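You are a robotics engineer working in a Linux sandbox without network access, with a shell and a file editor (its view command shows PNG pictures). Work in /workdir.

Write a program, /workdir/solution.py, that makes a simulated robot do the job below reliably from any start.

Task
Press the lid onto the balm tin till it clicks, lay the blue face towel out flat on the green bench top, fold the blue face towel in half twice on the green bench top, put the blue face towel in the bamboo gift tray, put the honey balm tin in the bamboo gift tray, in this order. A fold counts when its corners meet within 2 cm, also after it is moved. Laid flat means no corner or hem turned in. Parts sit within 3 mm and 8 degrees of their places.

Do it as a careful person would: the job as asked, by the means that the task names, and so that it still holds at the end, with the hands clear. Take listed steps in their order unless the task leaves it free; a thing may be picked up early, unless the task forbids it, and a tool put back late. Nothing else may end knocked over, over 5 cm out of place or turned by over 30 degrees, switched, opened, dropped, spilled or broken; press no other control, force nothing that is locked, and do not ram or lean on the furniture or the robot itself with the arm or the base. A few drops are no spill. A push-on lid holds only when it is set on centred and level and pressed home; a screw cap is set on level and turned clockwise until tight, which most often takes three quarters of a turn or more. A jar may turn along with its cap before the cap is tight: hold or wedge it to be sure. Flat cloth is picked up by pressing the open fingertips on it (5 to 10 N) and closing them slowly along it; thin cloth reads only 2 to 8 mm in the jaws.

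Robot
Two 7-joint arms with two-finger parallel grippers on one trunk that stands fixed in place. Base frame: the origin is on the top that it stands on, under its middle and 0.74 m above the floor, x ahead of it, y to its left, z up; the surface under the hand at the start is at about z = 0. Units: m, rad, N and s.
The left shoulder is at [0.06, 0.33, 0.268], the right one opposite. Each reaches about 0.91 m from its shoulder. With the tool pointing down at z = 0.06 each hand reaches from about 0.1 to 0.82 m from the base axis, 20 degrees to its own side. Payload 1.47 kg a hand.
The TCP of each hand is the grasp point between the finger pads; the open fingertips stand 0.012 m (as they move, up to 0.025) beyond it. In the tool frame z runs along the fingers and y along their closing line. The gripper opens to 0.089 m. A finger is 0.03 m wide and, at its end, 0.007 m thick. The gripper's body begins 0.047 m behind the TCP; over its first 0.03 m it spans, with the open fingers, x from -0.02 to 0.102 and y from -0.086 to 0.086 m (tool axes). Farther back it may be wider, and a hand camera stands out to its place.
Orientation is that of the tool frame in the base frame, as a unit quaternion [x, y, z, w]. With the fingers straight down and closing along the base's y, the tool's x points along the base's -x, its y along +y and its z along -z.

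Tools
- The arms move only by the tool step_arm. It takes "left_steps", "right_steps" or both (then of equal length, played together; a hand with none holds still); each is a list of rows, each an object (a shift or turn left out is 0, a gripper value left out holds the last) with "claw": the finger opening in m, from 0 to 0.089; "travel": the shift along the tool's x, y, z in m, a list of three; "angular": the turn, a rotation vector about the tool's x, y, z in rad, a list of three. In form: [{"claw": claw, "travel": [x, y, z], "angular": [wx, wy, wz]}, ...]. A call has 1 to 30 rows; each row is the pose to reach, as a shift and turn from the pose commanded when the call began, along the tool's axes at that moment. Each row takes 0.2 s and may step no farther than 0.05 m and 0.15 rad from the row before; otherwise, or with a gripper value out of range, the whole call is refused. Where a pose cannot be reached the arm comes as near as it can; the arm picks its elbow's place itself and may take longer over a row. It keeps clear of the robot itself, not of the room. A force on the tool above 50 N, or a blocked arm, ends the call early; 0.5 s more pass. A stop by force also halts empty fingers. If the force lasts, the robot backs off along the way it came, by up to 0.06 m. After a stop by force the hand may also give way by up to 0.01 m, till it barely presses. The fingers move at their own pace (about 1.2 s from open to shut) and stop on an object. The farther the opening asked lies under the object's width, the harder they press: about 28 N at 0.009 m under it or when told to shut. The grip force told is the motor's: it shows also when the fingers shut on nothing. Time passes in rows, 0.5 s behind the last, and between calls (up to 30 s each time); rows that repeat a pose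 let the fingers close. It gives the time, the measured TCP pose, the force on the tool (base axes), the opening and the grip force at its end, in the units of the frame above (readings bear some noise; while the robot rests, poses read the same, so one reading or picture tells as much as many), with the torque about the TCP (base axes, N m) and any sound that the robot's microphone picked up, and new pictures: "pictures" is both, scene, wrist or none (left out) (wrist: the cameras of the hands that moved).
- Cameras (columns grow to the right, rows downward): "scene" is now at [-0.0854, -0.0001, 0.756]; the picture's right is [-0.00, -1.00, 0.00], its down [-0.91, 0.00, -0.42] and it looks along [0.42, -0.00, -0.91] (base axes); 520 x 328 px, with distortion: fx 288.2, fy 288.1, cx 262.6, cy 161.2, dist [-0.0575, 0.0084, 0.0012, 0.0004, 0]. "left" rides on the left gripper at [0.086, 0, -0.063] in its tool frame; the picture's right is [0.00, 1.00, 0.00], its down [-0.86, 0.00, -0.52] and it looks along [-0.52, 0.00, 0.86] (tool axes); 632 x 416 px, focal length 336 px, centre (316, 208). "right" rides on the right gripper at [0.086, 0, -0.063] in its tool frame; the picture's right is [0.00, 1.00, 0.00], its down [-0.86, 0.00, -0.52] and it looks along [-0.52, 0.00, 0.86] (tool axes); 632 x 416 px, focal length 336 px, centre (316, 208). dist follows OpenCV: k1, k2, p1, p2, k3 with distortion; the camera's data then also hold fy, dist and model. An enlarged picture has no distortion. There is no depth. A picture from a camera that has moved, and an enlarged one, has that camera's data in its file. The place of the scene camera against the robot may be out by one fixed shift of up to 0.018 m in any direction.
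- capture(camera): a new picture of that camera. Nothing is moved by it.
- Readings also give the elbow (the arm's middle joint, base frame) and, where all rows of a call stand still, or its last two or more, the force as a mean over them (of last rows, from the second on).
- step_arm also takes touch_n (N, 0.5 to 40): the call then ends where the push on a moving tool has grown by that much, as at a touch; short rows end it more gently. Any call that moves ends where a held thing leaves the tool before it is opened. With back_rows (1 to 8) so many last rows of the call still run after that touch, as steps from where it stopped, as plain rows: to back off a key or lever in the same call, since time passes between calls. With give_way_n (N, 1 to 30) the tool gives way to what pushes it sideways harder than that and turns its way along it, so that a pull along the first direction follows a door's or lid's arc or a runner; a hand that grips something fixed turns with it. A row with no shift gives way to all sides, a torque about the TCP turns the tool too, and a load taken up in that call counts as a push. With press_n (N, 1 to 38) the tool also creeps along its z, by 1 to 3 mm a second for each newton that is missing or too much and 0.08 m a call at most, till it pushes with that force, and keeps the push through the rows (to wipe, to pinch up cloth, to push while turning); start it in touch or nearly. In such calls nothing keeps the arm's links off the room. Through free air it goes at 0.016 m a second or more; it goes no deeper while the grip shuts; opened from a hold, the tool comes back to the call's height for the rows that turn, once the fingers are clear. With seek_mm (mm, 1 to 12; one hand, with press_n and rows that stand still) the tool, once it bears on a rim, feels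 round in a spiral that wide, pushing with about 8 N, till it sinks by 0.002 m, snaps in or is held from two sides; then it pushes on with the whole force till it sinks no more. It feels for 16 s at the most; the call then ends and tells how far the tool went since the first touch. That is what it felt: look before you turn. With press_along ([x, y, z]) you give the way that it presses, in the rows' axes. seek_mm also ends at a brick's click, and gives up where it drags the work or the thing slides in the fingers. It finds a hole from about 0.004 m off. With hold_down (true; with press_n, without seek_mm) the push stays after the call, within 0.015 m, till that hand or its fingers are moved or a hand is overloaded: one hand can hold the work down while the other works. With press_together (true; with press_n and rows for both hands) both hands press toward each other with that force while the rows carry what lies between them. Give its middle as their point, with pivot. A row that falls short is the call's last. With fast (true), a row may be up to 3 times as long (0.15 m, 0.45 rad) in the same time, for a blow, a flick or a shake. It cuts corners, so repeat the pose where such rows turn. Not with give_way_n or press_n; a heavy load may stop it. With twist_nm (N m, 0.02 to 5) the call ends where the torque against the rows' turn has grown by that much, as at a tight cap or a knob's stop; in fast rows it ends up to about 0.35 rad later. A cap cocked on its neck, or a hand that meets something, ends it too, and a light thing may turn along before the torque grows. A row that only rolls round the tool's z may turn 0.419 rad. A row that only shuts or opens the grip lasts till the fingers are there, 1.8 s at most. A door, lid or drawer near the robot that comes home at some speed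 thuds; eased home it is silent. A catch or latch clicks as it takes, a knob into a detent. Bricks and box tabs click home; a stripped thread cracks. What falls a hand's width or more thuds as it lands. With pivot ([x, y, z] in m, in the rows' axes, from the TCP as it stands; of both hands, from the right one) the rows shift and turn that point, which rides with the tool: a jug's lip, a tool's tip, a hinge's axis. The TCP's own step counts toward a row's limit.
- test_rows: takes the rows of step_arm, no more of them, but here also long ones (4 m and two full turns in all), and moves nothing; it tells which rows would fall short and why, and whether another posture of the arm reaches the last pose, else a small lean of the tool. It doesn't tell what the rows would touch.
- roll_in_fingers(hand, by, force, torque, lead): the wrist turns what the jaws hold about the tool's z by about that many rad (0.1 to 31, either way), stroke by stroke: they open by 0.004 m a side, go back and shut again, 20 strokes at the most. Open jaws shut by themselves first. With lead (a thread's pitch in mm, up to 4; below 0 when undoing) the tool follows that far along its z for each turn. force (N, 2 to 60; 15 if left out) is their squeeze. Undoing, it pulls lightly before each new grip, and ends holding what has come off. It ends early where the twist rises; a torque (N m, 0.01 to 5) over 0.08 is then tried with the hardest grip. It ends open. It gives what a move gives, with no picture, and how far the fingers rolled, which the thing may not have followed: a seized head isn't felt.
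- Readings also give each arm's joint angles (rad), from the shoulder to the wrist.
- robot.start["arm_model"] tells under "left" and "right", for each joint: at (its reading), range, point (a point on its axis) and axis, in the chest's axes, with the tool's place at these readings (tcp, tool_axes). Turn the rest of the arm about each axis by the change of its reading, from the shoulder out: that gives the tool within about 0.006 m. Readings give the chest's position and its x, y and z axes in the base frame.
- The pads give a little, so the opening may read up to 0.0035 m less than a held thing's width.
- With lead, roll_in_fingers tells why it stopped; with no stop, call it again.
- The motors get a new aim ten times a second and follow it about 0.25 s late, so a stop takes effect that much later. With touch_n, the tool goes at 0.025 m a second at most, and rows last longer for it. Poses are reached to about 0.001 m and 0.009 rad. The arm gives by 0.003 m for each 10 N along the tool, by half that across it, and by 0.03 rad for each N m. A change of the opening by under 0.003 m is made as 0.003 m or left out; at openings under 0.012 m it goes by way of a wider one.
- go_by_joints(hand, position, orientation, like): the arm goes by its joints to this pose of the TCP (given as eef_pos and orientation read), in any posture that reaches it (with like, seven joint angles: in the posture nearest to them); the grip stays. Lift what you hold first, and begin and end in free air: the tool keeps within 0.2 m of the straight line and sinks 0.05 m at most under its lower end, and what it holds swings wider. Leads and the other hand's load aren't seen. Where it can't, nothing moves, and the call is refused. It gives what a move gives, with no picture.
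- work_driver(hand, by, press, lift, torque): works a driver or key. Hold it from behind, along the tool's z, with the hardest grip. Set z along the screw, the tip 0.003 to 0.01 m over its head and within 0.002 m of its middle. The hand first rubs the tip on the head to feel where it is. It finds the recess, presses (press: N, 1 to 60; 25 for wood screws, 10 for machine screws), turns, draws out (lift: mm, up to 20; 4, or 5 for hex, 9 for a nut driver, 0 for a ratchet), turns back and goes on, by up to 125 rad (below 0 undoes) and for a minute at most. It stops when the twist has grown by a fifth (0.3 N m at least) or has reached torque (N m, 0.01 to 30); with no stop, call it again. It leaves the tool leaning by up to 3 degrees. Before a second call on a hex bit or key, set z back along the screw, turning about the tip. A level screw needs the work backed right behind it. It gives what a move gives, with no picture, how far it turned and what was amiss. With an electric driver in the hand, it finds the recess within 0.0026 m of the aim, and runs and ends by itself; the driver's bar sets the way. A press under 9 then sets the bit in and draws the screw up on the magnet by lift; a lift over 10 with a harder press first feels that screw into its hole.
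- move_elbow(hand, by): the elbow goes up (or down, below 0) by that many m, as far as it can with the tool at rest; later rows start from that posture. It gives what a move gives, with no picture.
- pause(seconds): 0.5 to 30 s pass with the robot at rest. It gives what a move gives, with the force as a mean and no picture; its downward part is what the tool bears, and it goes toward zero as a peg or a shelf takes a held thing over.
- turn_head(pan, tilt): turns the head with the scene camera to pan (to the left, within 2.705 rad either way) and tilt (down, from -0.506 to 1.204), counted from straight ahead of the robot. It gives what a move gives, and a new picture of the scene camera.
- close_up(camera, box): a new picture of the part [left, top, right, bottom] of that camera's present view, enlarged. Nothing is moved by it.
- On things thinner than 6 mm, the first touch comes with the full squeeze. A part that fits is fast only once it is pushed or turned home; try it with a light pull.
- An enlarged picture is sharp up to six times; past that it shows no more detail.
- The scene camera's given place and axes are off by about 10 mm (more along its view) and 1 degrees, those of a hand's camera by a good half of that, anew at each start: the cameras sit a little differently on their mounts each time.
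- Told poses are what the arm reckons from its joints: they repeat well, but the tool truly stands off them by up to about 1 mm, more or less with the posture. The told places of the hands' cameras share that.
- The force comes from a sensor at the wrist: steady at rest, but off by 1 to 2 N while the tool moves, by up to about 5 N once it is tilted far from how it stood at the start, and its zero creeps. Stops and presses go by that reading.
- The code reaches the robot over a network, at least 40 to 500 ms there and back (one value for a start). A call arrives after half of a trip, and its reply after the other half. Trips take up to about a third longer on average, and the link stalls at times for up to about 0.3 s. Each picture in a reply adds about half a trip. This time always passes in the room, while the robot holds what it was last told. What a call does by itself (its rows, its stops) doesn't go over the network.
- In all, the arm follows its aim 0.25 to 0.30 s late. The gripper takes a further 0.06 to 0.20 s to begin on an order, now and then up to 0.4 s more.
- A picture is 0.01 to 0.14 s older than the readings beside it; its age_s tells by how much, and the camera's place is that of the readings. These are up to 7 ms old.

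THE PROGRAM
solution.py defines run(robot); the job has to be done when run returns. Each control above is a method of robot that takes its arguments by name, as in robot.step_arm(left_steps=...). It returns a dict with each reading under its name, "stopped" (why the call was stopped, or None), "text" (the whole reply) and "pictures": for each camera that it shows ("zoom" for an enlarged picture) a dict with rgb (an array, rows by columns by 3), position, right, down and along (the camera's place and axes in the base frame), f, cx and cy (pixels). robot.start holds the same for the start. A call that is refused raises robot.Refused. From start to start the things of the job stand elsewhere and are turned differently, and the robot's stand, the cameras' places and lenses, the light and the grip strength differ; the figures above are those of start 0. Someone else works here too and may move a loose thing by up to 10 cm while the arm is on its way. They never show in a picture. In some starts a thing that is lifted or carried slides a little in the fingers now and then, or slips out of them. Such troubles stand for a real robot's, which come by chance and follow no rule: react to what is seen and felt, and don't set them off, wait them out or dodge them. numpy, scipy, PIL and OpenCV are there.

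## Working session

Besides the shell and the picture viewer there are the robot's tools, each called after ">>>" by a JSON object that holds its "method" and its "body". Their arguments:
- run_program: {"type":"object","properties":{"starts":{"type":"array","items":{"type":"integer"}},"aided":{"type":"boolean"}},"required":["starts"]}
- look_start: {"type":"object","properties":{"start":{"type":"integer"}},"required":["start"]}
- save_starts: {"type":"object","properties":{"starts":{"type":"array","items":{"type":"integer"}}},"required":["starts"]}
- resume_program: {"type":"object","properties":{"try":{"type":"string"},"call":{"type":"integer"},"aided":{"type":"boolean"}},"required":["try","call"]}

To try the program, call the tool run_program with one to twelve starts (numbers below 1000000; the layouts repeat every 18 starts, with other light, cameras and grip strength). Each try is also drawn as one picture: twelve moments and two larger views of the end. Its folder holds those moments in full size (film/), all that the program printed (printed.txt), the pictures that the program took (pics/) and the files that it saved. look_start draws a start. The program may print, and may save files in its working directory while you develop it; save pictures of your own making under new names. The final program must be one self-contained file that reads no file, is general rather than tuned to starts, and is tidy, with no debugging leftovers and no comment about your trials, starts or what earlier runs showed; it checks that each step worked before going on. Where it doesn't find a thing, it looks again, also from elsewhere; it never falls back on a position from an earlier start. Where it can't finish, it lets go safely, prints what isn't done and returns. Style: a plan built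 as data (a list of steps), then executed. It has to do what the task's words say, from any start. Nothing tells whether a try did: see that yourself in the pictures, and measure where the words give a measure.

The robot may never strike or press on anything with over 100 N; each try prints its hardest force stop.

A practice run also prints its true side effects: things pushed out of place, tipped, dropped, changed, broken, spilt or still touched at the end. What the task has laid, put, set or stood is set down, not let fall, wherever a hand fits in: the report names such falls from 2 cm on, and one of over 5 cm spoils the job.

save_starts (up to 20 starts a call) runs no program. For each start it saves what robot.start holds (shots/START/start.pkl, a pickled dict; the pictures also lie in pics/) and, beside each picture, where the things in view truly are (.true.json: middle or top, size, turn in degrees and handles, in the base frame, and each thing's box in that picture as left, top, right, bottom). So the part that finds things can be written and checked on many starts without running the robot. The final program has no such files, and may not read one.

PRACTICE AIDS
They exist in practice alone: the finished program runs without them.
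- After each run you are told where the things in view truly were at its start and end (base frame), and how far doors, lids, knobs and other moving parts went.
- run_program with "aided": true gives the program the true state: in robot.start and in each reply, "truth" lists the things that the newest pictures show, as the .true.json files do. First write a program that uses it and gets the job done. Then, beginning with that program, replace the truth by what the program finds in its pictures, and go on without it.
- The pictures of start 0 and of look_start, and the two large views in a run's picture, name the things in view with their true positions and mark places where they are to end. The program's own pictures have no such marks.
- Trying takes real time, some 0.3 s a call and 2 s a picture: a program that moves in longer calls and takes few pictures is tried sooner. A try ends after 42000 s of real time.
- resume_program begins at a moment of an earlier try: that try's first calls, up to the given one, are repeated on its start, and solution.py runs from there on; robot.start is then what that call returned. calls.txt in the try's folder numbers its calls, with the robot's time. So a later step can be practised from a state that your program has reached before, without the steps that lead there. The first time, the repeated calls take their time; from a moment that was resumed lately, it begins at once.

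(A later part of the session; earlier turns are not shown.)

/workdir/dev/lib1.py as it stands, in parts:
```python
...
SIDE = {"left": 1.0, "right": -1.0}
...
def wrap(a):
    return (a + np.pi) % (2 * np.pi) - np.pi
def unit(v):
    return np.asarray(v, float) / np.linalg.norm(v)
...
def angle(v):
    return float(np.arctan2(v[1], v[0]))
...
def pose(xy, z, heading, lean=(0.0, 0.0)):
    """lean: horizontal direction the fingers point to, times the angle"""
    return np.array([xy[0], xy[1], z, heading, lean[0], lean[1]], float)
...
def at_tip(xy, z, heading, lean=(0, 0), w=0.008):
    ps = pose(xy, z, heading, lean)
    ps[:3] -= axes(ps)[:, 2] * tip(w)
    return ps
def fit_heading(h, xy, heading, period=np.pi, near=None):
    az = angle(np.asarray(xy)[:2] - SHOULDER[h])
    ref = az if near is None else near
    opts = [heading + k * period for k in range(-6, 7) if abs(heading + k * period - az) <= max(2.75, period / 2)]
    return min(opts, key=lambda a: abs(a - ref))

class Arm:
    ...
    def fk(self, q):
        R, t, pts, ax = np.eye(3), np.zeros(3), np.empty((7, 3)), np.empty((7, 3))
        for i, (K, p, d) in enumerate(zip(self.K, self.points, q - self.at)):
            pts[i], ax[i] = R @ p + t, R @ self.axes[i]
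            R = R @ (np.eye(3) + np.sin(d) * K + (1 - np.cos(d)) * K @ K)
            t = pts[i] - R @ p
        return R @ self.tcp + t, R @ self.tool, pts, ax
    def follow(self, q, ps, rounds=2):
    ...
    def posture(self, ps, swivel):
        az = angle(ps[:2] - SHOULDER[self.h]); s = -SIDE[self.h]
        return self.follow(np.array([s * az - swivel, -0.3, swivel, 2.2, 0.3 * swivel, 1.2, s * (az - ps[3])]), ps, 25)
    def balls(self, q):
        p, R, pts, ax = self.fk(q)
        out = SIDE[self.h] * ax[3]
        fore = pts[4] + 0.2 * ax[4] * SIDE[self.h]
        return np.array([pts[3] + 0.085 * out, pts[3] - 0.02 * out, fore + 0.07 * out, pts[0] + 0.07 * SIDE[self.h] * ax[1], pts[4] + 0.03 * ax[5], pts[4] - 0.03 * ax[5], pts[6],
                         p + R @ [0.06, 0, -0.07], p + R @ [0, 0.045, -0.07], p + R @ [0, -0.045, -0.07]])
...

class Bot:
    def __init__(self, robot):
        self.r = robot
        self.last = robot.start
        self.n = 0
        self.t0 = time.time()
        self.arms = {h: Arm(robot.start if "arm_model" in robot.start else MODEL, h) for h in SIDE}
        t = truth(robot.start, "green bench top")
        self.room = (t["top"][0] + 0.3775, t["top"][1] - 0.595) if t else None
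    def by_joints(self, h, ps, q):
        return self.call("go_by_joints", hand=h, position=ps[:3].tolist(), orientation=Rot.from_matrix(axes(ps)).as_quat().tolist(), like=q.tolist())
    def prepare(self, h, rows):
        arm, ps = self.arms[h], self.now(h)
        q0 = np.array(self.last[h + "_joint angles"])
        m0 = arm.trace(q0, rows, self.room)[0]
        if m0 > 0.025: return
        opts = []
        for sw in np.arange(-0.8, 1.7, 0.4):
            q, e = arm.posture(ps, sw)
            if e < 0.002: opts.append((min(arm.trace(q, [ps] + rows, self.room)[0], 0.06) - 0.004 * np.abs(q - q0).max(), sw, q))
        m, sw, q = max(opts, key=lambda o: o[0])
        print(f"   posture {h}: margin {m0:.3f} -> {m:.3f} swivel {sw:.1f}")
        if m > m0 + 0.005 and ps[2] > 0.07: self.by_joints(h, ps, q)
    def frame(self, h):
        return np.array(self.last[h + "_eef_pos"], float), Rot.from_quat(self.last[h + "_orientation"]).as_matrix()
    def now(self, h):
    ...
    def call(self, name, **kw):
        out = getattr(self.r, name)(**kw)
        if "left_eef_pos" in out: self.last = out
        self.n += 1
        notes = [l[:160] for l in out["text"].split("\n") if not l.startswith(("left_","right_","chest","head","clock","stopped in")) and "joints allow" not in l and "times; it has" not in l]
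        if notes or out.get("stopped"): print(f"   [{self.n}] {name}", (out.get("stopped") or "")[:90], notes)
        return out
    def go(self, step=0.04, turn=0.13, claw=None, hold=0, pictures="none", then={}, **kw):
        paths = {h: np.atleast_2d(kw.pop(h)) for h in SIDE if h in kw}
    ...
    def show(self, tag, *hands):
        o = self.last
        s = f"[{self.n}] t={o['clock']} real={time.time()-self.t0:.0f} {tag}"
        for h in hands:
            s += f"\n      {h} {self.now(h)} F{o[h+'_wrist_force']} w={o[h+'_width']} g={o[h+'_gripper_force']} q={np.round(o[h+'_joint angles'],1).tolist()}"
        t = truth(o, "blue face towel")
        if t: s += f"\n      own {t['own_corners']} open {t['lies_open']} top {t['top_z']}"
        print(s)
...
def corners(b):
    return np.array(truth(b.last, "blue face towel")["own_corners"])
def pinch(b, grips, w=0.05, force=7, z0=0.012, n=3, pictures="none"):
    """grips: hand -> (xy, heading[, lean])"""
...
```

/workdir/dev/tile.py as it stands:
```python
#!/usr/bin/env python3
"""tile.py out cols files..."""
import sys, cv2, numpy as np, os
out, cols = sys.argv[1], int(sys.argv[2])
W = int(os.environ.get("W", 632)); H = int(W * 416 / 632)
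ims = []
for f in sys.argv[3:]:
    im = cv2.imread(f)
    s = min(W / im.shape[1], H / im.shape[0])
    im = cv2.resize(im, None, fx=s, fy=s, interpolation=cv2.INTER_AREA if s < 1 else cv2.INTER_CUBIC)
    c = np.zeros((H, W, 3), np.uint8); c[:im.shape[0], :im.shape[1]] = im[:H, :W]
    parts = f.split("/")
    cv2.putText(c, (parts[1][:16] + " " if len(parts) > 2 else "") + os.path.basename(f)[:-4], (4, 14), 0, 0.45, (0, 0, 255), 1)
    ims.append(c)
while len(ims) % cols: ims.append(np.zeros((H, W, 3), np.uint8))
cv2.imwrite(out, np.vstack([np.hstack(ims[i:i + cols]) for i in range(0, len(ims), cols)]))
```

View /workdir/v/a.png

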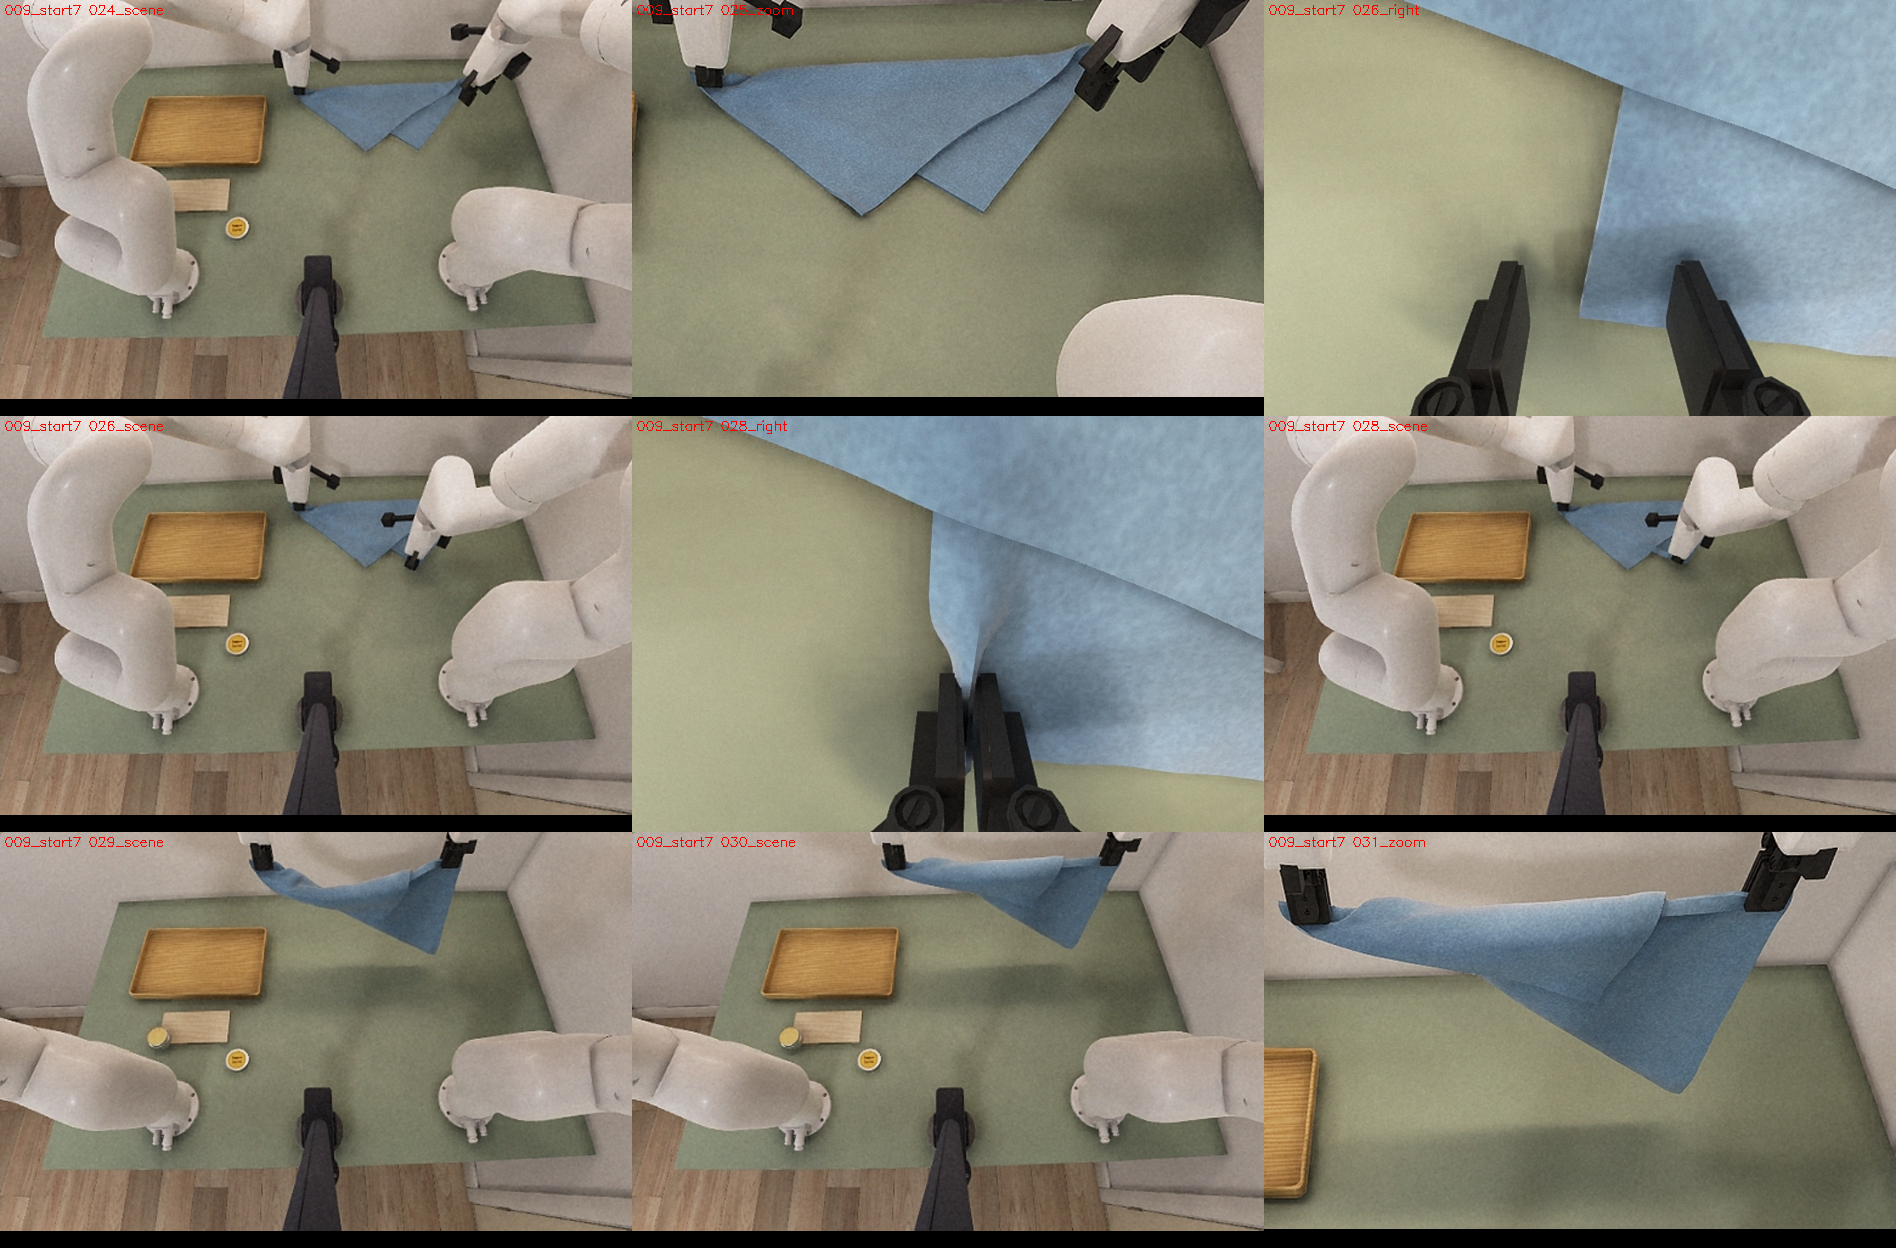

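```bash
cd /workdir; cat dev/lib1.py - > solution.py <<'EOF'
def run(robot):
    b = Bot(robot)
    l = b.now("left")
    b.go(left=[l, l + [0, 0, 0.1, 0, 0, 0]], claw=0.03, step=0.025)
    b.show("released")
    c = corners(b)
    A, B, C = c[3][:2], c[0][:2], c[1][:2]
    e = unit(B - A); n = np.array([e[1], -e[0]])
    if n @ (C - B) < 0: n = -n
    xl, xr = B - e * 0.02 + n * 0.004, A + e * 0.025 + n * 0.0
    hl, hr = fit_heading("left", xl, angle(-e)), fit_heading("right", xr, angle(e))
    print(hl, hr)
    b.go(left=pose(xl, 0.14, hl), right=pose(xr, 0.14, hr))
    pinch(b, {"left": (xl, hl), "right": (xr, hr)}, pictures="wrist")
    span = np.linalg.norm(xl - xr)
    hl2, hr2 = hl + wrap(np.pi / 2 - angle(e)), hr + wrap(np.pi / 2 - angle(e))
    def both(pts, span=span, **kw):
        return b.go(left=[pose((x, -0.2 + span / 2), z, hl2) for x, z in pts], right=[pose((x, -0.2 - span / 2), z, hr2) for x, z in pts], **kw)
    b.go(left=pose(xl, 0.12, hl), right=pose(xr, 0.12, hr), step=0.03)
    both([(0.40, 0.36), (0.27, 0.37)], step=0.03, pictures="scene")
    b.show("hang", "left", "right")
    both([(0.31, 0.32), (0.42, 0.24), (0.52, 0.14), (0.57, 0.05), (0.58, 0.033)], step=0.025, pictures="both")
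    b.show("laid", "left", "right")
    l, r = b.now("left"), b.now("right")
    b.go(left=[l], right=[r], claw=0.04)
    b.go(left=[l + [0, 0, 0.06, 0, 0, 0], pose((0.45, 0.15), 0.3, hl2)], right=[r + [0, 0, 0.06, 0, 0, 0], pose((0.5, -0.42), 0.3, hr2)], pictures="scene")
    b.show("flat")
    b.call("close_up", camera="scene", box=[220, 50, 440, 190])
EOF
```

```text
(no output)
```

>>> {"method": "resume_program", "body": {"try": "009_start7", "call": 19, "aided": true}}

```text
start 7: the program ran to its end; ended at 97 s after 13 calls; force stops 0; side effects: none; picture: runs/010_start7/film.png
truly, at the start (base frame, m): balm tin lid middle [0.168, 0.187, 0.006], turned -87.0 degrees; blue face towel middle [0.432, -0.245, 0.022], its own corners [[0.398, -0.141, 0.003], [0.491, -0.169, 0.003], [0.466, -0.198, 0.025], [0.316, -0.304, 0.003]], 26% lying open; green bench top top [0.314, 0.005, 0.0], turned -90.0 degrees; bamboo gift tray inside top [0.445, 0.305, 0.005], turned -2.0 degrees; honey balm tin middle [0.224, 0.378, 0.022], turned 24.0 degrees; bamboo gift tray middle [0.445, 0.305, 0.014], turned -2.0 degrees; balm board middle [0.257, 0.3, 0.005], turned -90.0 degrees
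truly, at the end (base frame, m): balm tin lid middle [0.168, 0.187, 0.006], turned -87.0 degrees; blue face towel middle [0.474, -0.205, 0.004], its own corners [[0.615, -0.003, 0.012], [0.327, 0.003, 0.003], [0.406, -0.378, 0.003], [0.625, -0.41, 0.006]], 96% lying open; green bench top top [0.314, 0.005, 0.0], turned -90.0 degrees; bamboo gift tray inside top [0.445, 0.305, 0.005], turned -2.0 degrees; honey balm tin middle [0.224, 0.378, 0.022], turned 24.0 degrees; bamboo gift tray middle [0.445, 0.305, 0.014], turned -2.0 degrees; balm board middle [0.257, 0.3, 0.005], turned -90.0 degrees
[1] t=59.3 real=6 released
      own [[0.367, -0.131, 0.011], [0.584, 0.058, 0.003], [0.37, -0.27, 0.003], [0.594, -0.445, 0.02]] open 0.58 top 0.03
-0.9448463325033885 -0.9448463325033885
   [4] step_arm stopped in row 5 (left hand): the force on the tool changed by as much as was asked; the c []
[5] t=70.6 real=34 pinched
      left [ 0.385 -0.145  0.029 -0.943  0.007 -0.004] F[1.8, 0.9, 6.4] w=0.004 g=28.1 q=[0.8, 0.6, 0.2, 1.8, -0.2, 0.7, 0.1]
      own [[0.374, -0.133, 0.002], [0.566, 0.056, 0.003], [0.37, -0.27, 0.003], [0.598, -0.442, 0.017]] open 0.58 top 0.024
   [6] step_arm stopped in row 5 (right hand): the force on the tool changed by as much as was asked; the  []
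[7] t=79.9 real=89 pinched
      right [ 0.581 -0.423  0.029 -0.94   0.006  0.004] F[0.3, 1.8, 7.0] w=0.0068 g=11.5 q=[-0.3, 0.5, 0.1, 2.0, -0.1, 0.6, 0.8]
      own [[0.374, -0.133, 0.002], [0.566, 0.055, 0.003], [0.369, -0.272, 0.003], [0.598, -0.443, 0.015]] open 0.56 top 0.024
   posture right: margin 0.025 -> 0.024 swivel 0.0
[9] t=85.7 real=124 hang
      left [ 0.269 -0.029  0.369 -1.565  0.003  0.003] F[-0.2, -0.4, 0.0] w=0.004 g=27.9 q=[0.6, -0.2, 0.3, 1.8, 0.1, 1.5, -0.6]
      right [ 0.27  -0.371  0.369 -1.568  0.    -0.003] F[0.1, 0.2, -0.2] w=0.0065 g=10.6 q=[-0.3, -0.9, 0.1, 2.3, 0.0, 1.7, 1.3]
      own [[0.267, -0.011, 0.342], [0.26, 0.003, 0.072], [0.263, -0.4, 0.123], [0.271, -0.394, 0.358]] open 0.16 top 0.362
   posture left: margin 0.017 -> 0.016 swivel 0.4
   posture right: margin 0.017 -> 0.016 swivel 0.0
[10] t=91.2 real=158 laid
      left [ 0.579 -0.031  0.034 -1.576 -0.003  0.   ] F[0.3, -0.1, 1.7] w=0.004 g=27.8 q=[0.5, 0.8, 0.1, 1.5, -0.1, 0.9, -0.9]
      right [ 0.581 -0.371  0.034 -1.572  0.     0.   ] F[-0.3, -0.2, 1.7] w=0.0065 g=11.0 q=[-0.2, 0.5, 0.2, 2.0, -0.1, 0.7, 1.6]
      own [[0.578, -0.013, 0.006], [0.327, 0.003, 0.003], [0.406, -0.377, 0.003], [0.582, -0.395, 0.022]] open 0.82 top 0.032
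   posture left: margin 0.017 -> 0.016 swivel 0.0
   posture right: margin 0.016 -> 0.015 swivel 0.0
   posture left: margin 0.017 -> 0.016 swivel 0.0
   posture right: margin 0.016 -> 0.015 swivel 0.0
[12] t=96.3 real=172 flat
      own [[0.615, -0.003, 0.012], [0.327, 0.003, 0.003], [0.406, -0.378, 0.003], [0.625, -0.41, 0.006]] open 0.96 top 0.023
```

```bash
cd /workdir; R=$(ls -d runs/* | tail -1); P=$R/pics; ls $P/*.png | xargs -n1 basename | tr '\n' ' '; tail -3 $R/calls.txt | tr '\n' ';';  W=480 dev/tile.py v/a.png 4 $(ls $P/*.png | tail -10 | grep -v xx | sed '7d;9d' )
```

```text
030_zoom.png 034_left.png 034_right.png 036_left.png 039_right.png 042_scene.png 043_left.png 043_right.png 043_scene.png 045_scene.png 046_zoom.png 30 93.2 s step_arm;31 96.3 s step_arm;32 96.6 s close_up;
```

View /workdir/v/a.png

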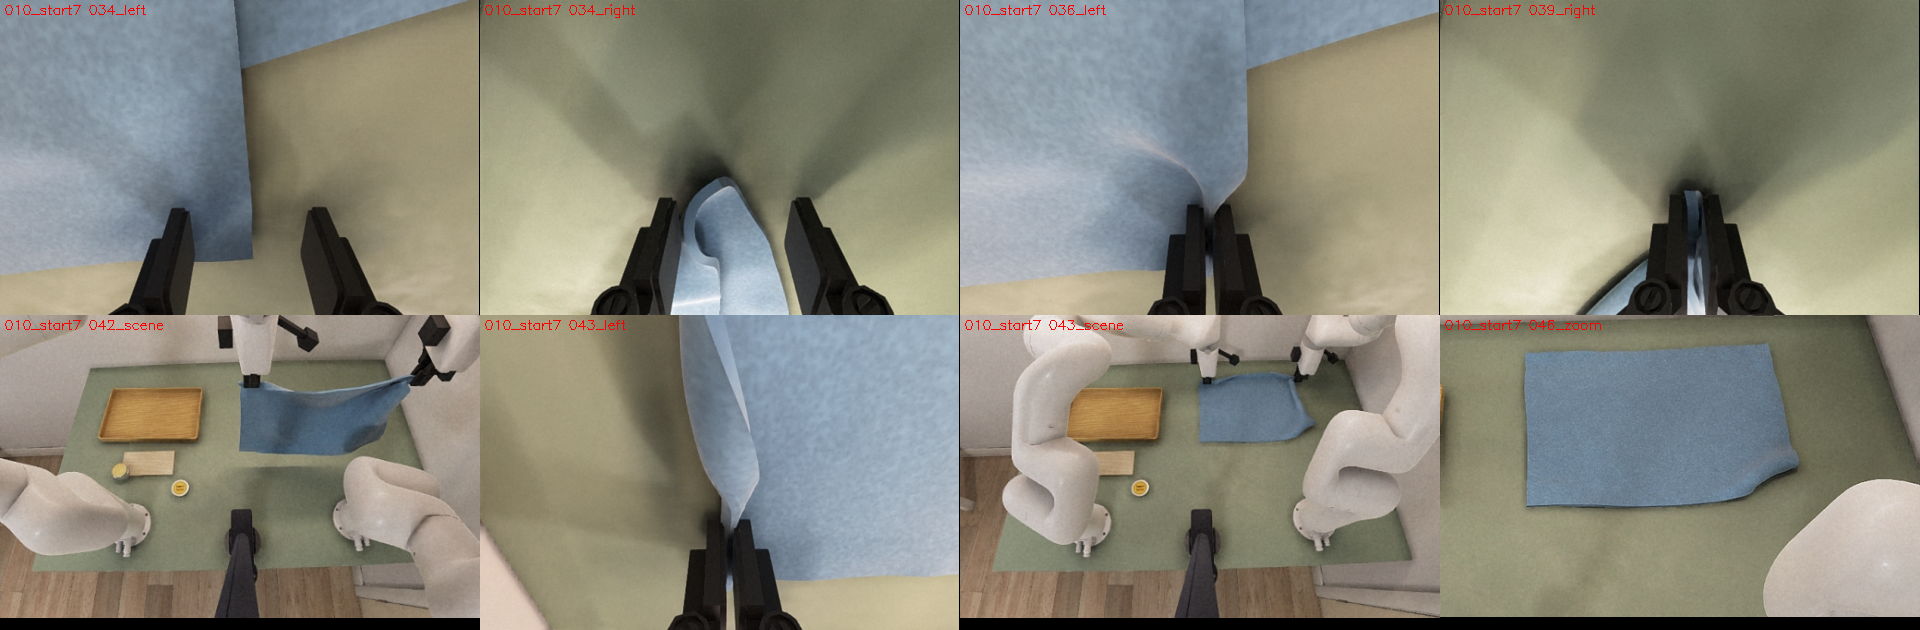

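```bash
cd /workdir; python3 - <<'EOF'
s = open("dev/lib1.py").read()
s = s.replace("if m0 > 0.025: return", "if m0 > 0.012: return").replace("if m > m0 + 0.005 and", "if m > m0 + 0.008 and")
s = s.replace('''            s += f"\\n      {h} {self.now(h)} F{o[h+'_wrist_force']} w={o[h+'_width']} g={o[h+'_gripper_force']} q={np.round(o[h+'_joint angles'],1).tolist()}"''', '''            s += f" | {h[0]} {self.now(h)[:4]} F{o[h+'_wrist_force']} w={o[h+'_width']} g={o[h+'_gripper_force']}"''')
s = s.replace('''if notes or out.get("stopped"): print''', '''if notes or "as much as was asked" not in (out.get("stopped") or "as much as was asked"): print''')
s += '''
def pinch2(b, grips, w=0.05, force=7, z0=0.010, shut=(0.5, 0), pictures="none"):
    def P(z): return {h: at_tip(g[0], z, g[1], g[2] if len(g) > 2 else (0, 0), w) for h, g in grips.items()}
    b.go(**{h: [P(0.08)[h], P(z0)[h]] for h in grips}, claw=w, pictures=pictures)
    rows = [{"claw": w}] * 4 + [{"claw": w * s} for s in shut]
    o = b.call("step_arm", **{h + "_steps": rows for h in grips}, press_n=force, **({} if pictures == "none" else {"pictures": pictures}))
    b.show("pinched", *grips)
def hem(c, i, j, inward=0.004, along=0.02):
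    """grip near corner i on the hem i-j"""
    e = unit(c[j][:2] - c[i][:2]); n = np.array([e[1], -e[0]])
    if n @ (c[:, :2].mean(0) - c[i][:2]) < 0: n = -n
    return c[i][:2] + e * along + n * inward, angle(e)
def release(b, hands, w=0.04, up=0.07, **kw):
    p = {h: b.now(h) for h in hands}
    b.go(**p, claw=w)
    return b.go(**{h: p[h] + [0, 0, up, 0, 0, 0] for h in hands}, step=0.03, **kw)
'''
open("dev/lib1.py", "w").write(s)
EOF
cat dev/lib1.py - > solution.py <<'EOF'
def run(robot):
    b = Bot(robot)
    c = corners(b)
    xl, al = hem(c, 0, 3); xr, ar = hem(c, 3, 0)
    hl, hr = fit_heading("left", xl, al), fit_heading("right", xr, ar, near=1.5)
    pinch2(b, {"left": (xl, hl), "right": (xr, hr)}, pictures="wrist")
    span = np.linalg.norm(xl - xr)
    def both(pts, span=span, **kw):
        return b.go(left=[pose((x, -0.17 + span / 2), z, -np.pi/2) for x, z in pts], right=[pose((x, -0.17 - span / 2), z, np.pi/2) for x, z in pts], **kw)
    both([(0.58, 0.12), (0.56, 0.36)], step=0.03, pictures="scene")
    b.show("hang", "left", "right")
    both([(0.52, 0.32), (0.42, 0.25), (0.33, 0.15), (0.28, 0.06), (0.27, 0.033)], step=0.025, pictures="both")
    b.show("laid", "left", "right")
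    release(b, ["left", "right"])
    b.go(left=pose((0.45, 0.15), 0.3, -1.2), right=pose((0.5, -0.40), 0.3, 1.2), pictures="scene")
    b.show("flat")
    b.call("close_up", camera="scene", box=[220, 70, 440, 210])
    # fold: far hem onto the near hem
    c = corners(b)
    far = np.argsort(-c[:, 0])[:2]; il, ir = sorted(far, key=lambda i: -c[i][1])
    near = np.argsort(c[:, 0])[:2]; jl, jr = sorted(near, key=lambda i: -c[i][1])
    xl, al = hem(c, il, ir); xr, ar = hem(c, ir, il)
    hl, hr = fit_heading("left", xl, al), fit_heading("right", xr, ar, near=1.5)
    pinch2(b, {"left": (xl, hl), "right": (xr, hr)}, pictures="wrist")
    tl, _ = hem(c, jl, jr, inward=0.025); tr, _ = hem(c, jr, jl, inward=0.025)
    arc = [(0.08, 0.07), (0.3, 0.12), (0.55, 0.13), (0.8, 0.09), (0.97, 0.04), (1.0, 0.014)]
    b.go(left=[at_tip(xl + (tl - xl) * s, z, hl) for s, z in arc], right=[at_tip(xr + (tr - xr) * s, z, hr) for s, z in arc], step=0.025, pictures="both")
    b.show("folded", "left", "right")
    release(b, ["left", "right"])
    b.go(left=pose((0.45, 0.15), 0.3, -1.2), right=pose((0.5, -0.40), 0.3, 1.2), pictures="scene")
    b.show("folded")
    b.call("close_up", camera="scene", box=[220, 70, 440, 210])
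EOF
```

```text
(no output)
```

>>> {"method": "resume_program", "body": {"try": "010_start7", "call": 32, "aided": true}}

```text
start 7: the program ran to its end; ended at 149 s after 15 calls; force stops 0; side effects: none; picture: runs/011_start7/film.png
truly, at the start (base frame, m): balm tin lid middle [0.168, 0.187, 0.006], turned -87.0 degrees; blue face towel middle [0.432, -0.245, 0.022], its own corners [[0.398, -0.141, 0.003], [0.491, -0.169, 0.003], [0.466, -0.198, 0.025], [0.316, -0.304, 0.003]], 26% lying open; green bench top top [0.314, 0.005, 0.0], turned -90.0 degrees; bamboo gift tray inside top [0.445, 0.305, 0.005], turned -2.0 degrees; honey balm tin middle [0.224, 0.378, 0.022], turned 24.0 degrees; bamboo gift tray middle [0.445, 0.305, 0.014], turned -2.0 degrees; balm board middle [0.257, 0.3, 0.005], turned -90.0 degrees
truly, at the end (base frame, m): balm tin lid middle [0.168, 0.187, 0.006], turned -87.0 degrees; blue face towel middle [0.319, -0.173, 0.008], its own corners [[0.289, 0.031, 0.009], [0.287, 0.03, 0.031], [0.281, -0.371, 0.021], [0.293, -0.376, 0.015]], 46% lying open; green bench top top [0.314, 0.005, 0.0], turned -90.0 degrees; bamboo gift tray inside top [0.445, 0.305, 0.005], turned -2.0 degrees; honey balm tin middle [0.224, 0.378, 0.022], turned 24.0 degrees; bamboo gift tray middle [0.445, 0.305, 0.014], turned -2.0 degrees; balm board middle [0.257, 0.3, 0.005], turned -90.0 degrees
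   posture left: margin -0.015 -> -0.015 swivel 0.0
   posture right: margin -0.024 -> -0.025 swivel 0.0
[2] t=110.8 real=48 pinched | l [ 0.614 -0.022  0.028 -1.543] F[0.2, 1.2, 7.3] w=0.0031 g=28.0 | r [ 0.623 -0.39   0.029  1.596] F[-0.5, 0.1, 7.2] w=0.0059 g=7.5
      own [[0.613, -0.003, 0.017], [0.34, 0.0, 0.003], [0.41, -0.382, 0.003], [0.623, -0.402, 0.019]] open 0.94 top 0.023
   posture left: margin -0.009 -> -0.018 swivel 0.0
   posture right: margin -0.015 -> -0.026 swivel 0.4
[3] t=114.7 real=70 hang | l [ 0.558  0.011  0.355 -1.579] F[-0.1, -0.4, -0.1] w=0.0028 g=27.8 | r [ 0.56  -0.356  0.356  1.572] F[-0.1, 0.5, -0.3] w=0.0037 g=27.6
      own [[0.558, 0.03, 0.343], [0.54, 0.025, 0.047], [0.555, -0.387, 0.068], [0.56, -0.368, 0.347]] open 0.08 top 0.347
[4] t=119.8 real=99 laid | l [ 0.27   0.012  0.034 -1.571] F[0.4, 0.2, 1.5] w=0.0028 g=28.1 | r [ 0.269 -0.353  0.034  1.572] F[0.3, -0.1, 1.8] w=0.0037 g=27.9
      own [[0.27, 0.031, 0.023], [0.502, 0.033, 0.003], [0.502, -0.384, 0.012], [0.269, -0.365, 0.025]] open 0.86 top 0.025
[7] t=126.4 real=118 flat
      own [[0.274, 0.03, 0.012], [0.483, 0.04, 0.003], [0.492, -0.378, 0.012], [0.281, -0.371, 0.02]] open 0.85 top 0.02
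[10] t=135.2 real=145 pinched | l [ 0.48   0.019  0.028 -1.557] F[-2.0, 0.2, 6.9] w=0.0043 g=27.3 | r [ 0.49  -0.36   0.029  1.596] F[-0.6, 1.2, 8.6] w=0.0037 g=28.5
      own [[0.3, 0.028, 0.012], [0.481, 0.037, 0.003], [0.49, -0.376, 0.018], [0.304, -0.374, 0.019]] open 0.83 top 0.02
[11] t=139.4 real=169 folded | l [ 0.298  0.011  0.036 -1.548] F[-1.1, -0.4, 3.6] w=0.0043 g=27.9 | r [ 0.305 -0.351  0.038  1.596] F[0.0, 0.4, 5.8] w=0.0028 g=27.8
      own [[0.301, 0.029, 0.005], [0.299, 0.029, 0.011], [0.305, -0.366, 0.028], [0.296, -0.371, 0.004]] open 0.46 top 0.031
[14] t=148.3 real=194 folded
      own [[0.289, 0.031, 0.009], [0.287, 0.03, 0.031], [0.281, -0.371, 0.021], [0.293, -0.376, 0.015]] open 0.46 top 0.031
```

```bash
cd /workdir; R=$(ls -d runs/* | tail -1); P=$R/pics; ls $P/*.png | xargs -n1 basename | tr '\n' ' '; tail -18 $R/calls.txt | tr '\n' ';';  W=480 dev/tile.py v/a.png 4 $(ls $P/*.png | grep -v right | tail -12 )
```

```text
051_zoom.png 052_left.png 052_right.png 054_left.png 054_right.png 056_scene.png 057_left.png 057_right.png 057_scene.png 060_scene.png 061_zoom.png 062_left.png 062_right.png 063_left.png 063_right.png 065_left.png 065_right.png 065_scene.png 068_scene.png 069_zoom.png 30 93.2 s step_arm;31 96.3 s step_arm;32 96.6 s close_up;33 103.2 s step_arm;34 110.8 s step_arm;35 114.7 s step_arm;36 119.8 s step_arm;37 121.8 s step_arm;38 123.2 s step_arm;39 126.4 s step_arm;40 126.7 s close_up;41 130.1 s step_arm;42 135.2 s step_arm;43 139.4 s step_arm;44 142.8 s step_arm;45 145.0 s step_arm;46 148.3 s step_arm;47 148.6 s close_up;
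```

View /workdir/v/a.png

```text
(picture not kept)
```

```bash
cd /workdir; ls runs dev
cat dev/lib1.py - > solution.py <<'EOF'
def run(robot):
    b = Bot(robot)
    l, r = b.now("left"), b.now("right")
    def both(pts, **kw):
        return b.go(left=[pose((x, l[1]), z, -np.pi/2) for x, z in pts], right=[pose((x, r[1]), z, np.pi/2) for x, z in pts], **kw)
    both([(0.58, 0.33), (0.53, 0.305), (0.43, 0.25), (0.33, 0.16), (0.26, 0.07), (0.24, 0.042)], step=0.03, pictures="wrist")
    b.show("laid", "left", "right")
    release(b, ["left", "right"], w=0.02)
    b.go(left=pose((0.45, 0.15), 0.3, -1.2), right=pose((0.55, -0.33), 0.35, 1.2), pictures="scene")
    b.show("flat")
    b.call("close_up", camera="scene", box=[220, 70, 440, 210])
EOF
```

```text
dev:
kin.py
lib0.py
lib1.py
t1.py
tile.py

runs:
002_start0
003_start0
004_start1
005_start1
006_start6
007_start1
007_start7
008_start1
009_start7
010_start7
011_start7
```

>>> {"method": "resume_program", "body": {"try": "011_start7", "call": 35, "aided": true}}

```text
start 7: the program ran to its end; ended at 126 s after 6 calls; force stops 0; side effects: none; picture: runs/012_start7/film.png
truly, at the start (base frame, m): balm tin lid middle [0.168, 0.187, 0.006], turned -87.0 degrees; blue face towel middle [0.432, -0.245, 0.022], its own corners [[0.398, -0.141, 0.003], [0.491, -0.169, 0.003], [0.466, -0.198, 0.025], [0.316, -0.304, 0.003]], 26% lying open; green bench top top [0.314, 0.005, 0.0], turned -90.0 degrees; bamboo gift tray inside top [0.445, 0.305, 0.005], turned -2.0 degrees; honey balm tin middle [0.224, 0.378, 0.022], turned 24.0 degrees; bamboo gift tray middle [0.445, 0.305, 0.014], turned -2.0 degrees; balm board middle [0.257, 0.3, 0.005], turned -90.0 degrees
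truly, at the end (base frame, m): balm tin lid middle [0.168, 0.187, 0.006], turned -87.0 degrees; blue face towel middle [0.449, -0.192, 0.013], its own corners [[0.465, -0.003, 0.033], [0.517, 0.015, 0.003], [0.509, -0.4, 0.012], [0.483, -0.34, 0.009]], 42% lying open; green bench top top [0.314, 0.005, 0.0], turned -90.0 degrees; bamboo gift tray inside top [0.445, 0.305, 0.005], turned -2.0 degrees; honey balm tin middle [0.224, 0.378, 0.022], turned 24.0 degrees; bamboo gift tray middle [0.445, 0.305, 0.014], turned -2.0 degrees; balm board middle [0.257, 0.3, 0.005], turned -90.0 degrees
   posture right: margin -0.001 -> 0.005 swivel 0.8
   [1] step_arm stopped in row 10 (right hand): the arm was blocked; the commanded pose is now the measure ['the right forearm leant on something, up to 24 N', 'stops so far: 1']
[1] t=119.2 real=19 laid | l [ 0.433  0.01   0.25  -1.569] F[-0.2, -0.7, -0.8] w=0.0028 g=27.9 | r [ 0.434 -0.355  0.252  1.576] F[0.3, 0.5, -0.2] w=0.0037 g=28.2
      own [[0.432, 0.029, 0.238], [0.534, 0.026, 0.003], [0.515, -0.387, 0.012], [0.434, -0.367, 0.243]] open 0.35 top 0.243
   posture right: margin -0.000 -> 0.057 swivel -0.4
   [2] go_by_joints  ['the right forearm leant on something, up to 6 N', 'stops so far: 1']
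   [3] step_arm  ['stops so far: 1']
   [4] step_arm  ['stops so far: 1']
   [5] step_arm  ['stops so far: 1']
[5] t=125.8 real=36 flat
      own [[0.465, -0.003, 0.033], [0.517, 0.015, 0.003], [0.509, -0.4, 0.012], [0.483, -0.34, 0.009]] open 0.42 top 0.064
```

```bash
cd /workdir; R=$(ls -d runs/* | tail -1); P=$R/pics; tail -8 $R/calls.txt | tr '\n' ';';  W=480 dev/tile.py v/a.png 4 $(ls $P/*.png | tail -4 )
```

```text
34 110.8 s step_arm;35 114.7 s step_arm;36 119.2 s step_arm;37 121.2 s go_by_joints;38 122.8 s step_arm;39 124.2 s step_arm;40 125.8 s step_arm;41 126.1 s close_up;
```

View /workdir/v/a.png

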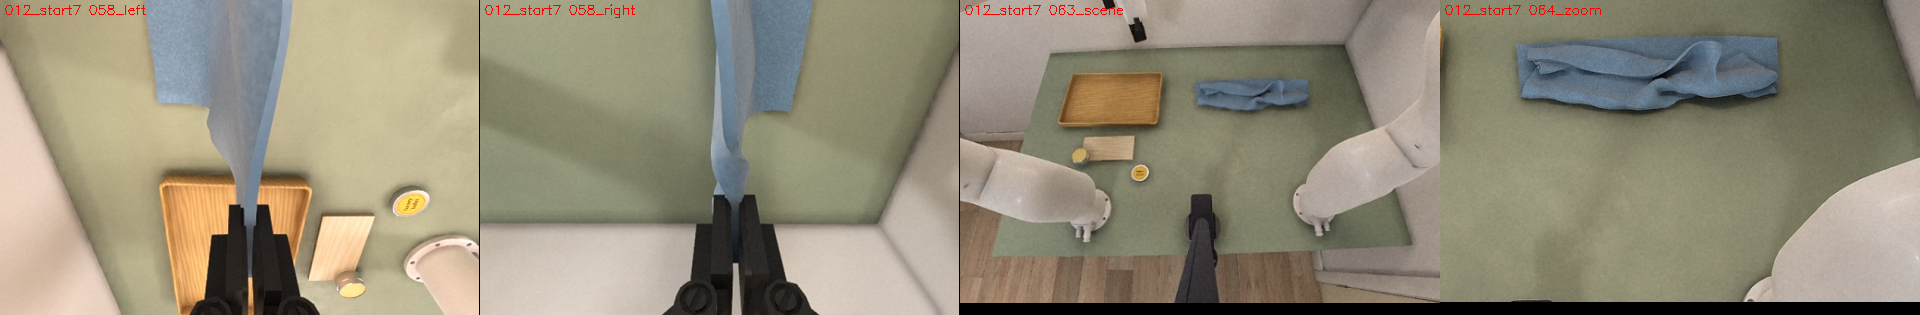

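```bash
cd /workdir; python3 - <<'EOF'
s = open("dev/lib1.py").read()
a = s.index("    def balls(self, q):"); e = s.index("class Bot:")
s = s[:a] + '''    def strain(self, q, room):
        """How badly a posture crowds the walls or the joint limits (0: not at all)."""
        _, _, pts, ax = self.fk(q)
        out = SIDE[self.h] * ax[3]
        fore = pts[4] + 0.2 * ax[4] * SIDE[self.h]
        balls = np.array([pts[3] + 0.085 * out, pts[3] - 0.02 * out, fore + 0.07 * out, pts[4] + 0.03 * ax[5], pts[4] - 0.03 * ax[5]])
        gap = min(room[0] - balls[:, 0].max(), balls[:, 1].min() - room[1]) - 0.05
        play = np.minimum(q - self.range[:, 0], self.range[:, 1] - q)
        return max(0.0, 1 - gap / 0.05) ** 2 * 4 + (np.maximum(0, 1 - play / [0.3, 0.3, 0.3, 0.06, 0.3, 0.3, 0.6]) ** 2).sum()
    def trace(self, q, rows, room):
        worst = 0.0
        for ps in rows:
            q, e = self.follow(q, ps, 4)
            worst = max(worst, self.strain(q, room) + (e > 0.004) * (3 + 50 * e))
        return worst, q

''' + s[e:]
a = s.index("        m0 = arm.trace("); e = s.index("    def frame(self, h):")
s = s[:a] + '''        m0 = arm.trace(q0, rows, self.room)[0]
        if m0 < 0.3: return
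        opts = []
        for sw in np.arange(-0.8, 1.7, 0.3):
            q, e = arm.posture(ps, sw)
            if e < 0.002: opts.append((arm.trace(q, [ps] + rows, self.room)[0] + 0.03 * np.abs(q - q0).max(), sw, q))
        m, sw, q = min(opts, key=lambda o: o[0])
        print(f"   posture {h}: strain {m0:.2f} -> {m:.2f} swivel {sw:.1f}")
        if m < m0 - 0.2 and ps[2] > 0.07: self.by_joints(h, ps, q)
''' + s[e:]
s = s.replace('''        return out
    def show''', '''        if out["stopped"] and "as much as was asked" not in out["stopped"]:
            self.show("STOPPED", *paths); raise RuntimeError(out["stopped"])
        return out
    def show''')
open("dev/lib1.py", "w").write(s)
EOF
cat dev/lib1.py - > solution.py <<'EOF'
def run(robot):
    b = Bot(robot)
    l, r = b.now("left"), b.now("right")
    def both(pts, **kw):
        return b.go(left=[pose((x, l[1]), z, -np.pi/2) for x, z in pts], right=[pose((x, r[1]), z, np.pi/2) for x, z in pts], **kw)
    both([(0.25, 0.35)], step=0.035)
    b.show("hang")
    x0 = 0.25
    both([(x0 + d, z) for d, z in [(0.01, 0.325), (0.06, 0.29), (0.16, 0.22), (0.25, 0.13), (0.31, 0.06), (0.33, 0.042)]], step=0.03, pictures="wrist")
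    b.show("laid", "left", "right")
    release(b, ["left", "right"], w=0.02)
    b.go(left=pose((0.45, 0.15), 0.3, -1.2), right=pose((0.55, -0.33), 0.35, 1.2), pictures="scene")
    b.show("flat")
    b.call("close_up", camera="scene", box=[220, 50, 440, 190])
EOF
```

```text
(no output)
```

>>> {"method": "resume_program", "body": {"try": "011_start7", "call": 35, "aided": true}}

```text
start 7: the program ran to its end; ended at 130 s after 6 calls; force stops 0; side effects: none; picture: runs/013_start7/film.png
truly, at the start (base frame, m): balm tin lid middle [0.168, 0.187, 0.006], turned -87.0 degrees; blue face towel middle [0.432, -0.245, 0.022], its own corners [[0.398, -0.141, 0.003], [0.491, -0.169, 0.003], [0.466, -0.198, 0.025], [0.316, -0.304, 0.003]], 26% lying open; green bench top top [0.314, 0.005, 0.0], turned -90.0 degrees; bamboo gift tray inside top [0.445, 0.305, 0.005], turned -2.0 degrees; honey balm tin middle [0.224, 0.378, 0.022], turned 24.0 degrees; bamboo gift tray middle [0.445, 0.305, 0.014], turned -2.0 degrees; balm board middle [0.257, 0.3, 0.005], turned -90.0 degrees
truly, at the end (base frame, m): balm tin lid middle [0.168, 0.187, 0.006], turned -87.0 degrees; blue face towel middle [0.451, -0.179, 0.003], its own corners [[0.596, 0.028, 0.008], [0.299, 0.026, 0.003], [0.315, -0.39, 0.003], [0.605, -0.378, 0.009]], 100% lying open; green bench top top [0.314, 0.005, 0.0], turned -90.0 degrees; bamboo gift tray inside top [0.445, 0.305, 0.005], turned -2.0 degrees; honey balm tin middle [0.224, 0.378, 0.022], turned 24.0 degrees; bamboo gift tray middle [0.445, 0.305, 0.014], turned -2.0 degrees; balm board middle [0.257, 0.3, 0.005], turned -90.0 degrees
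[1] t=118.2 real=15 hang
      own [[0.25, 0.029, 0.339], [0.241, 0.025, 0.042], [0.249, -0.387, 0.063], [0.251, -0.368, 0.342]] open 0.09 top 0.342
[2] t=123.0 real=37 laid | l [ 0.58   0.01   0.041 -1.569] F[-0.3, -0.2, -0.1] w=0.0028 g=27.7 | r [ 0.58  -0.356  0.042  1.572] F[0.1, 0.1, -0.1] w=0.0037 g=28.4
      own [[0.579, 0.029, 0.029], [0.299, 0.026, 0.003], [0.315, -0.39, 0.003], [0.58, -0.369, 0.033]] open 0.97 top 0.033
[5] t=129.4 real=48 flat
      own [[0.596, 0.028, 0.008], [0.299, 0.026, 0.003], [0.315, -0.39, 0.003], [0.605, -0.378, 0.009]] open 1.0 top 0.009
```

```bash
cd /workdir; R=$(ls -d runs/* | tail -1); P=$R/pics; tail -8 $R/calls.txt | tr '\n' ';';  W=480 dev/tile.py v/a.png 4 $(ls $P/*.png | tail -4 )
```

```text
34 110.8 s step_arm;35 114.7 s step_arm;36 118.2 s step_arm;37 123.0 s step_arm;38 124.7 s step_arm;39 126.9 s step_arm;40 129.4 s step_arm;41 129.8 s close_up;
```

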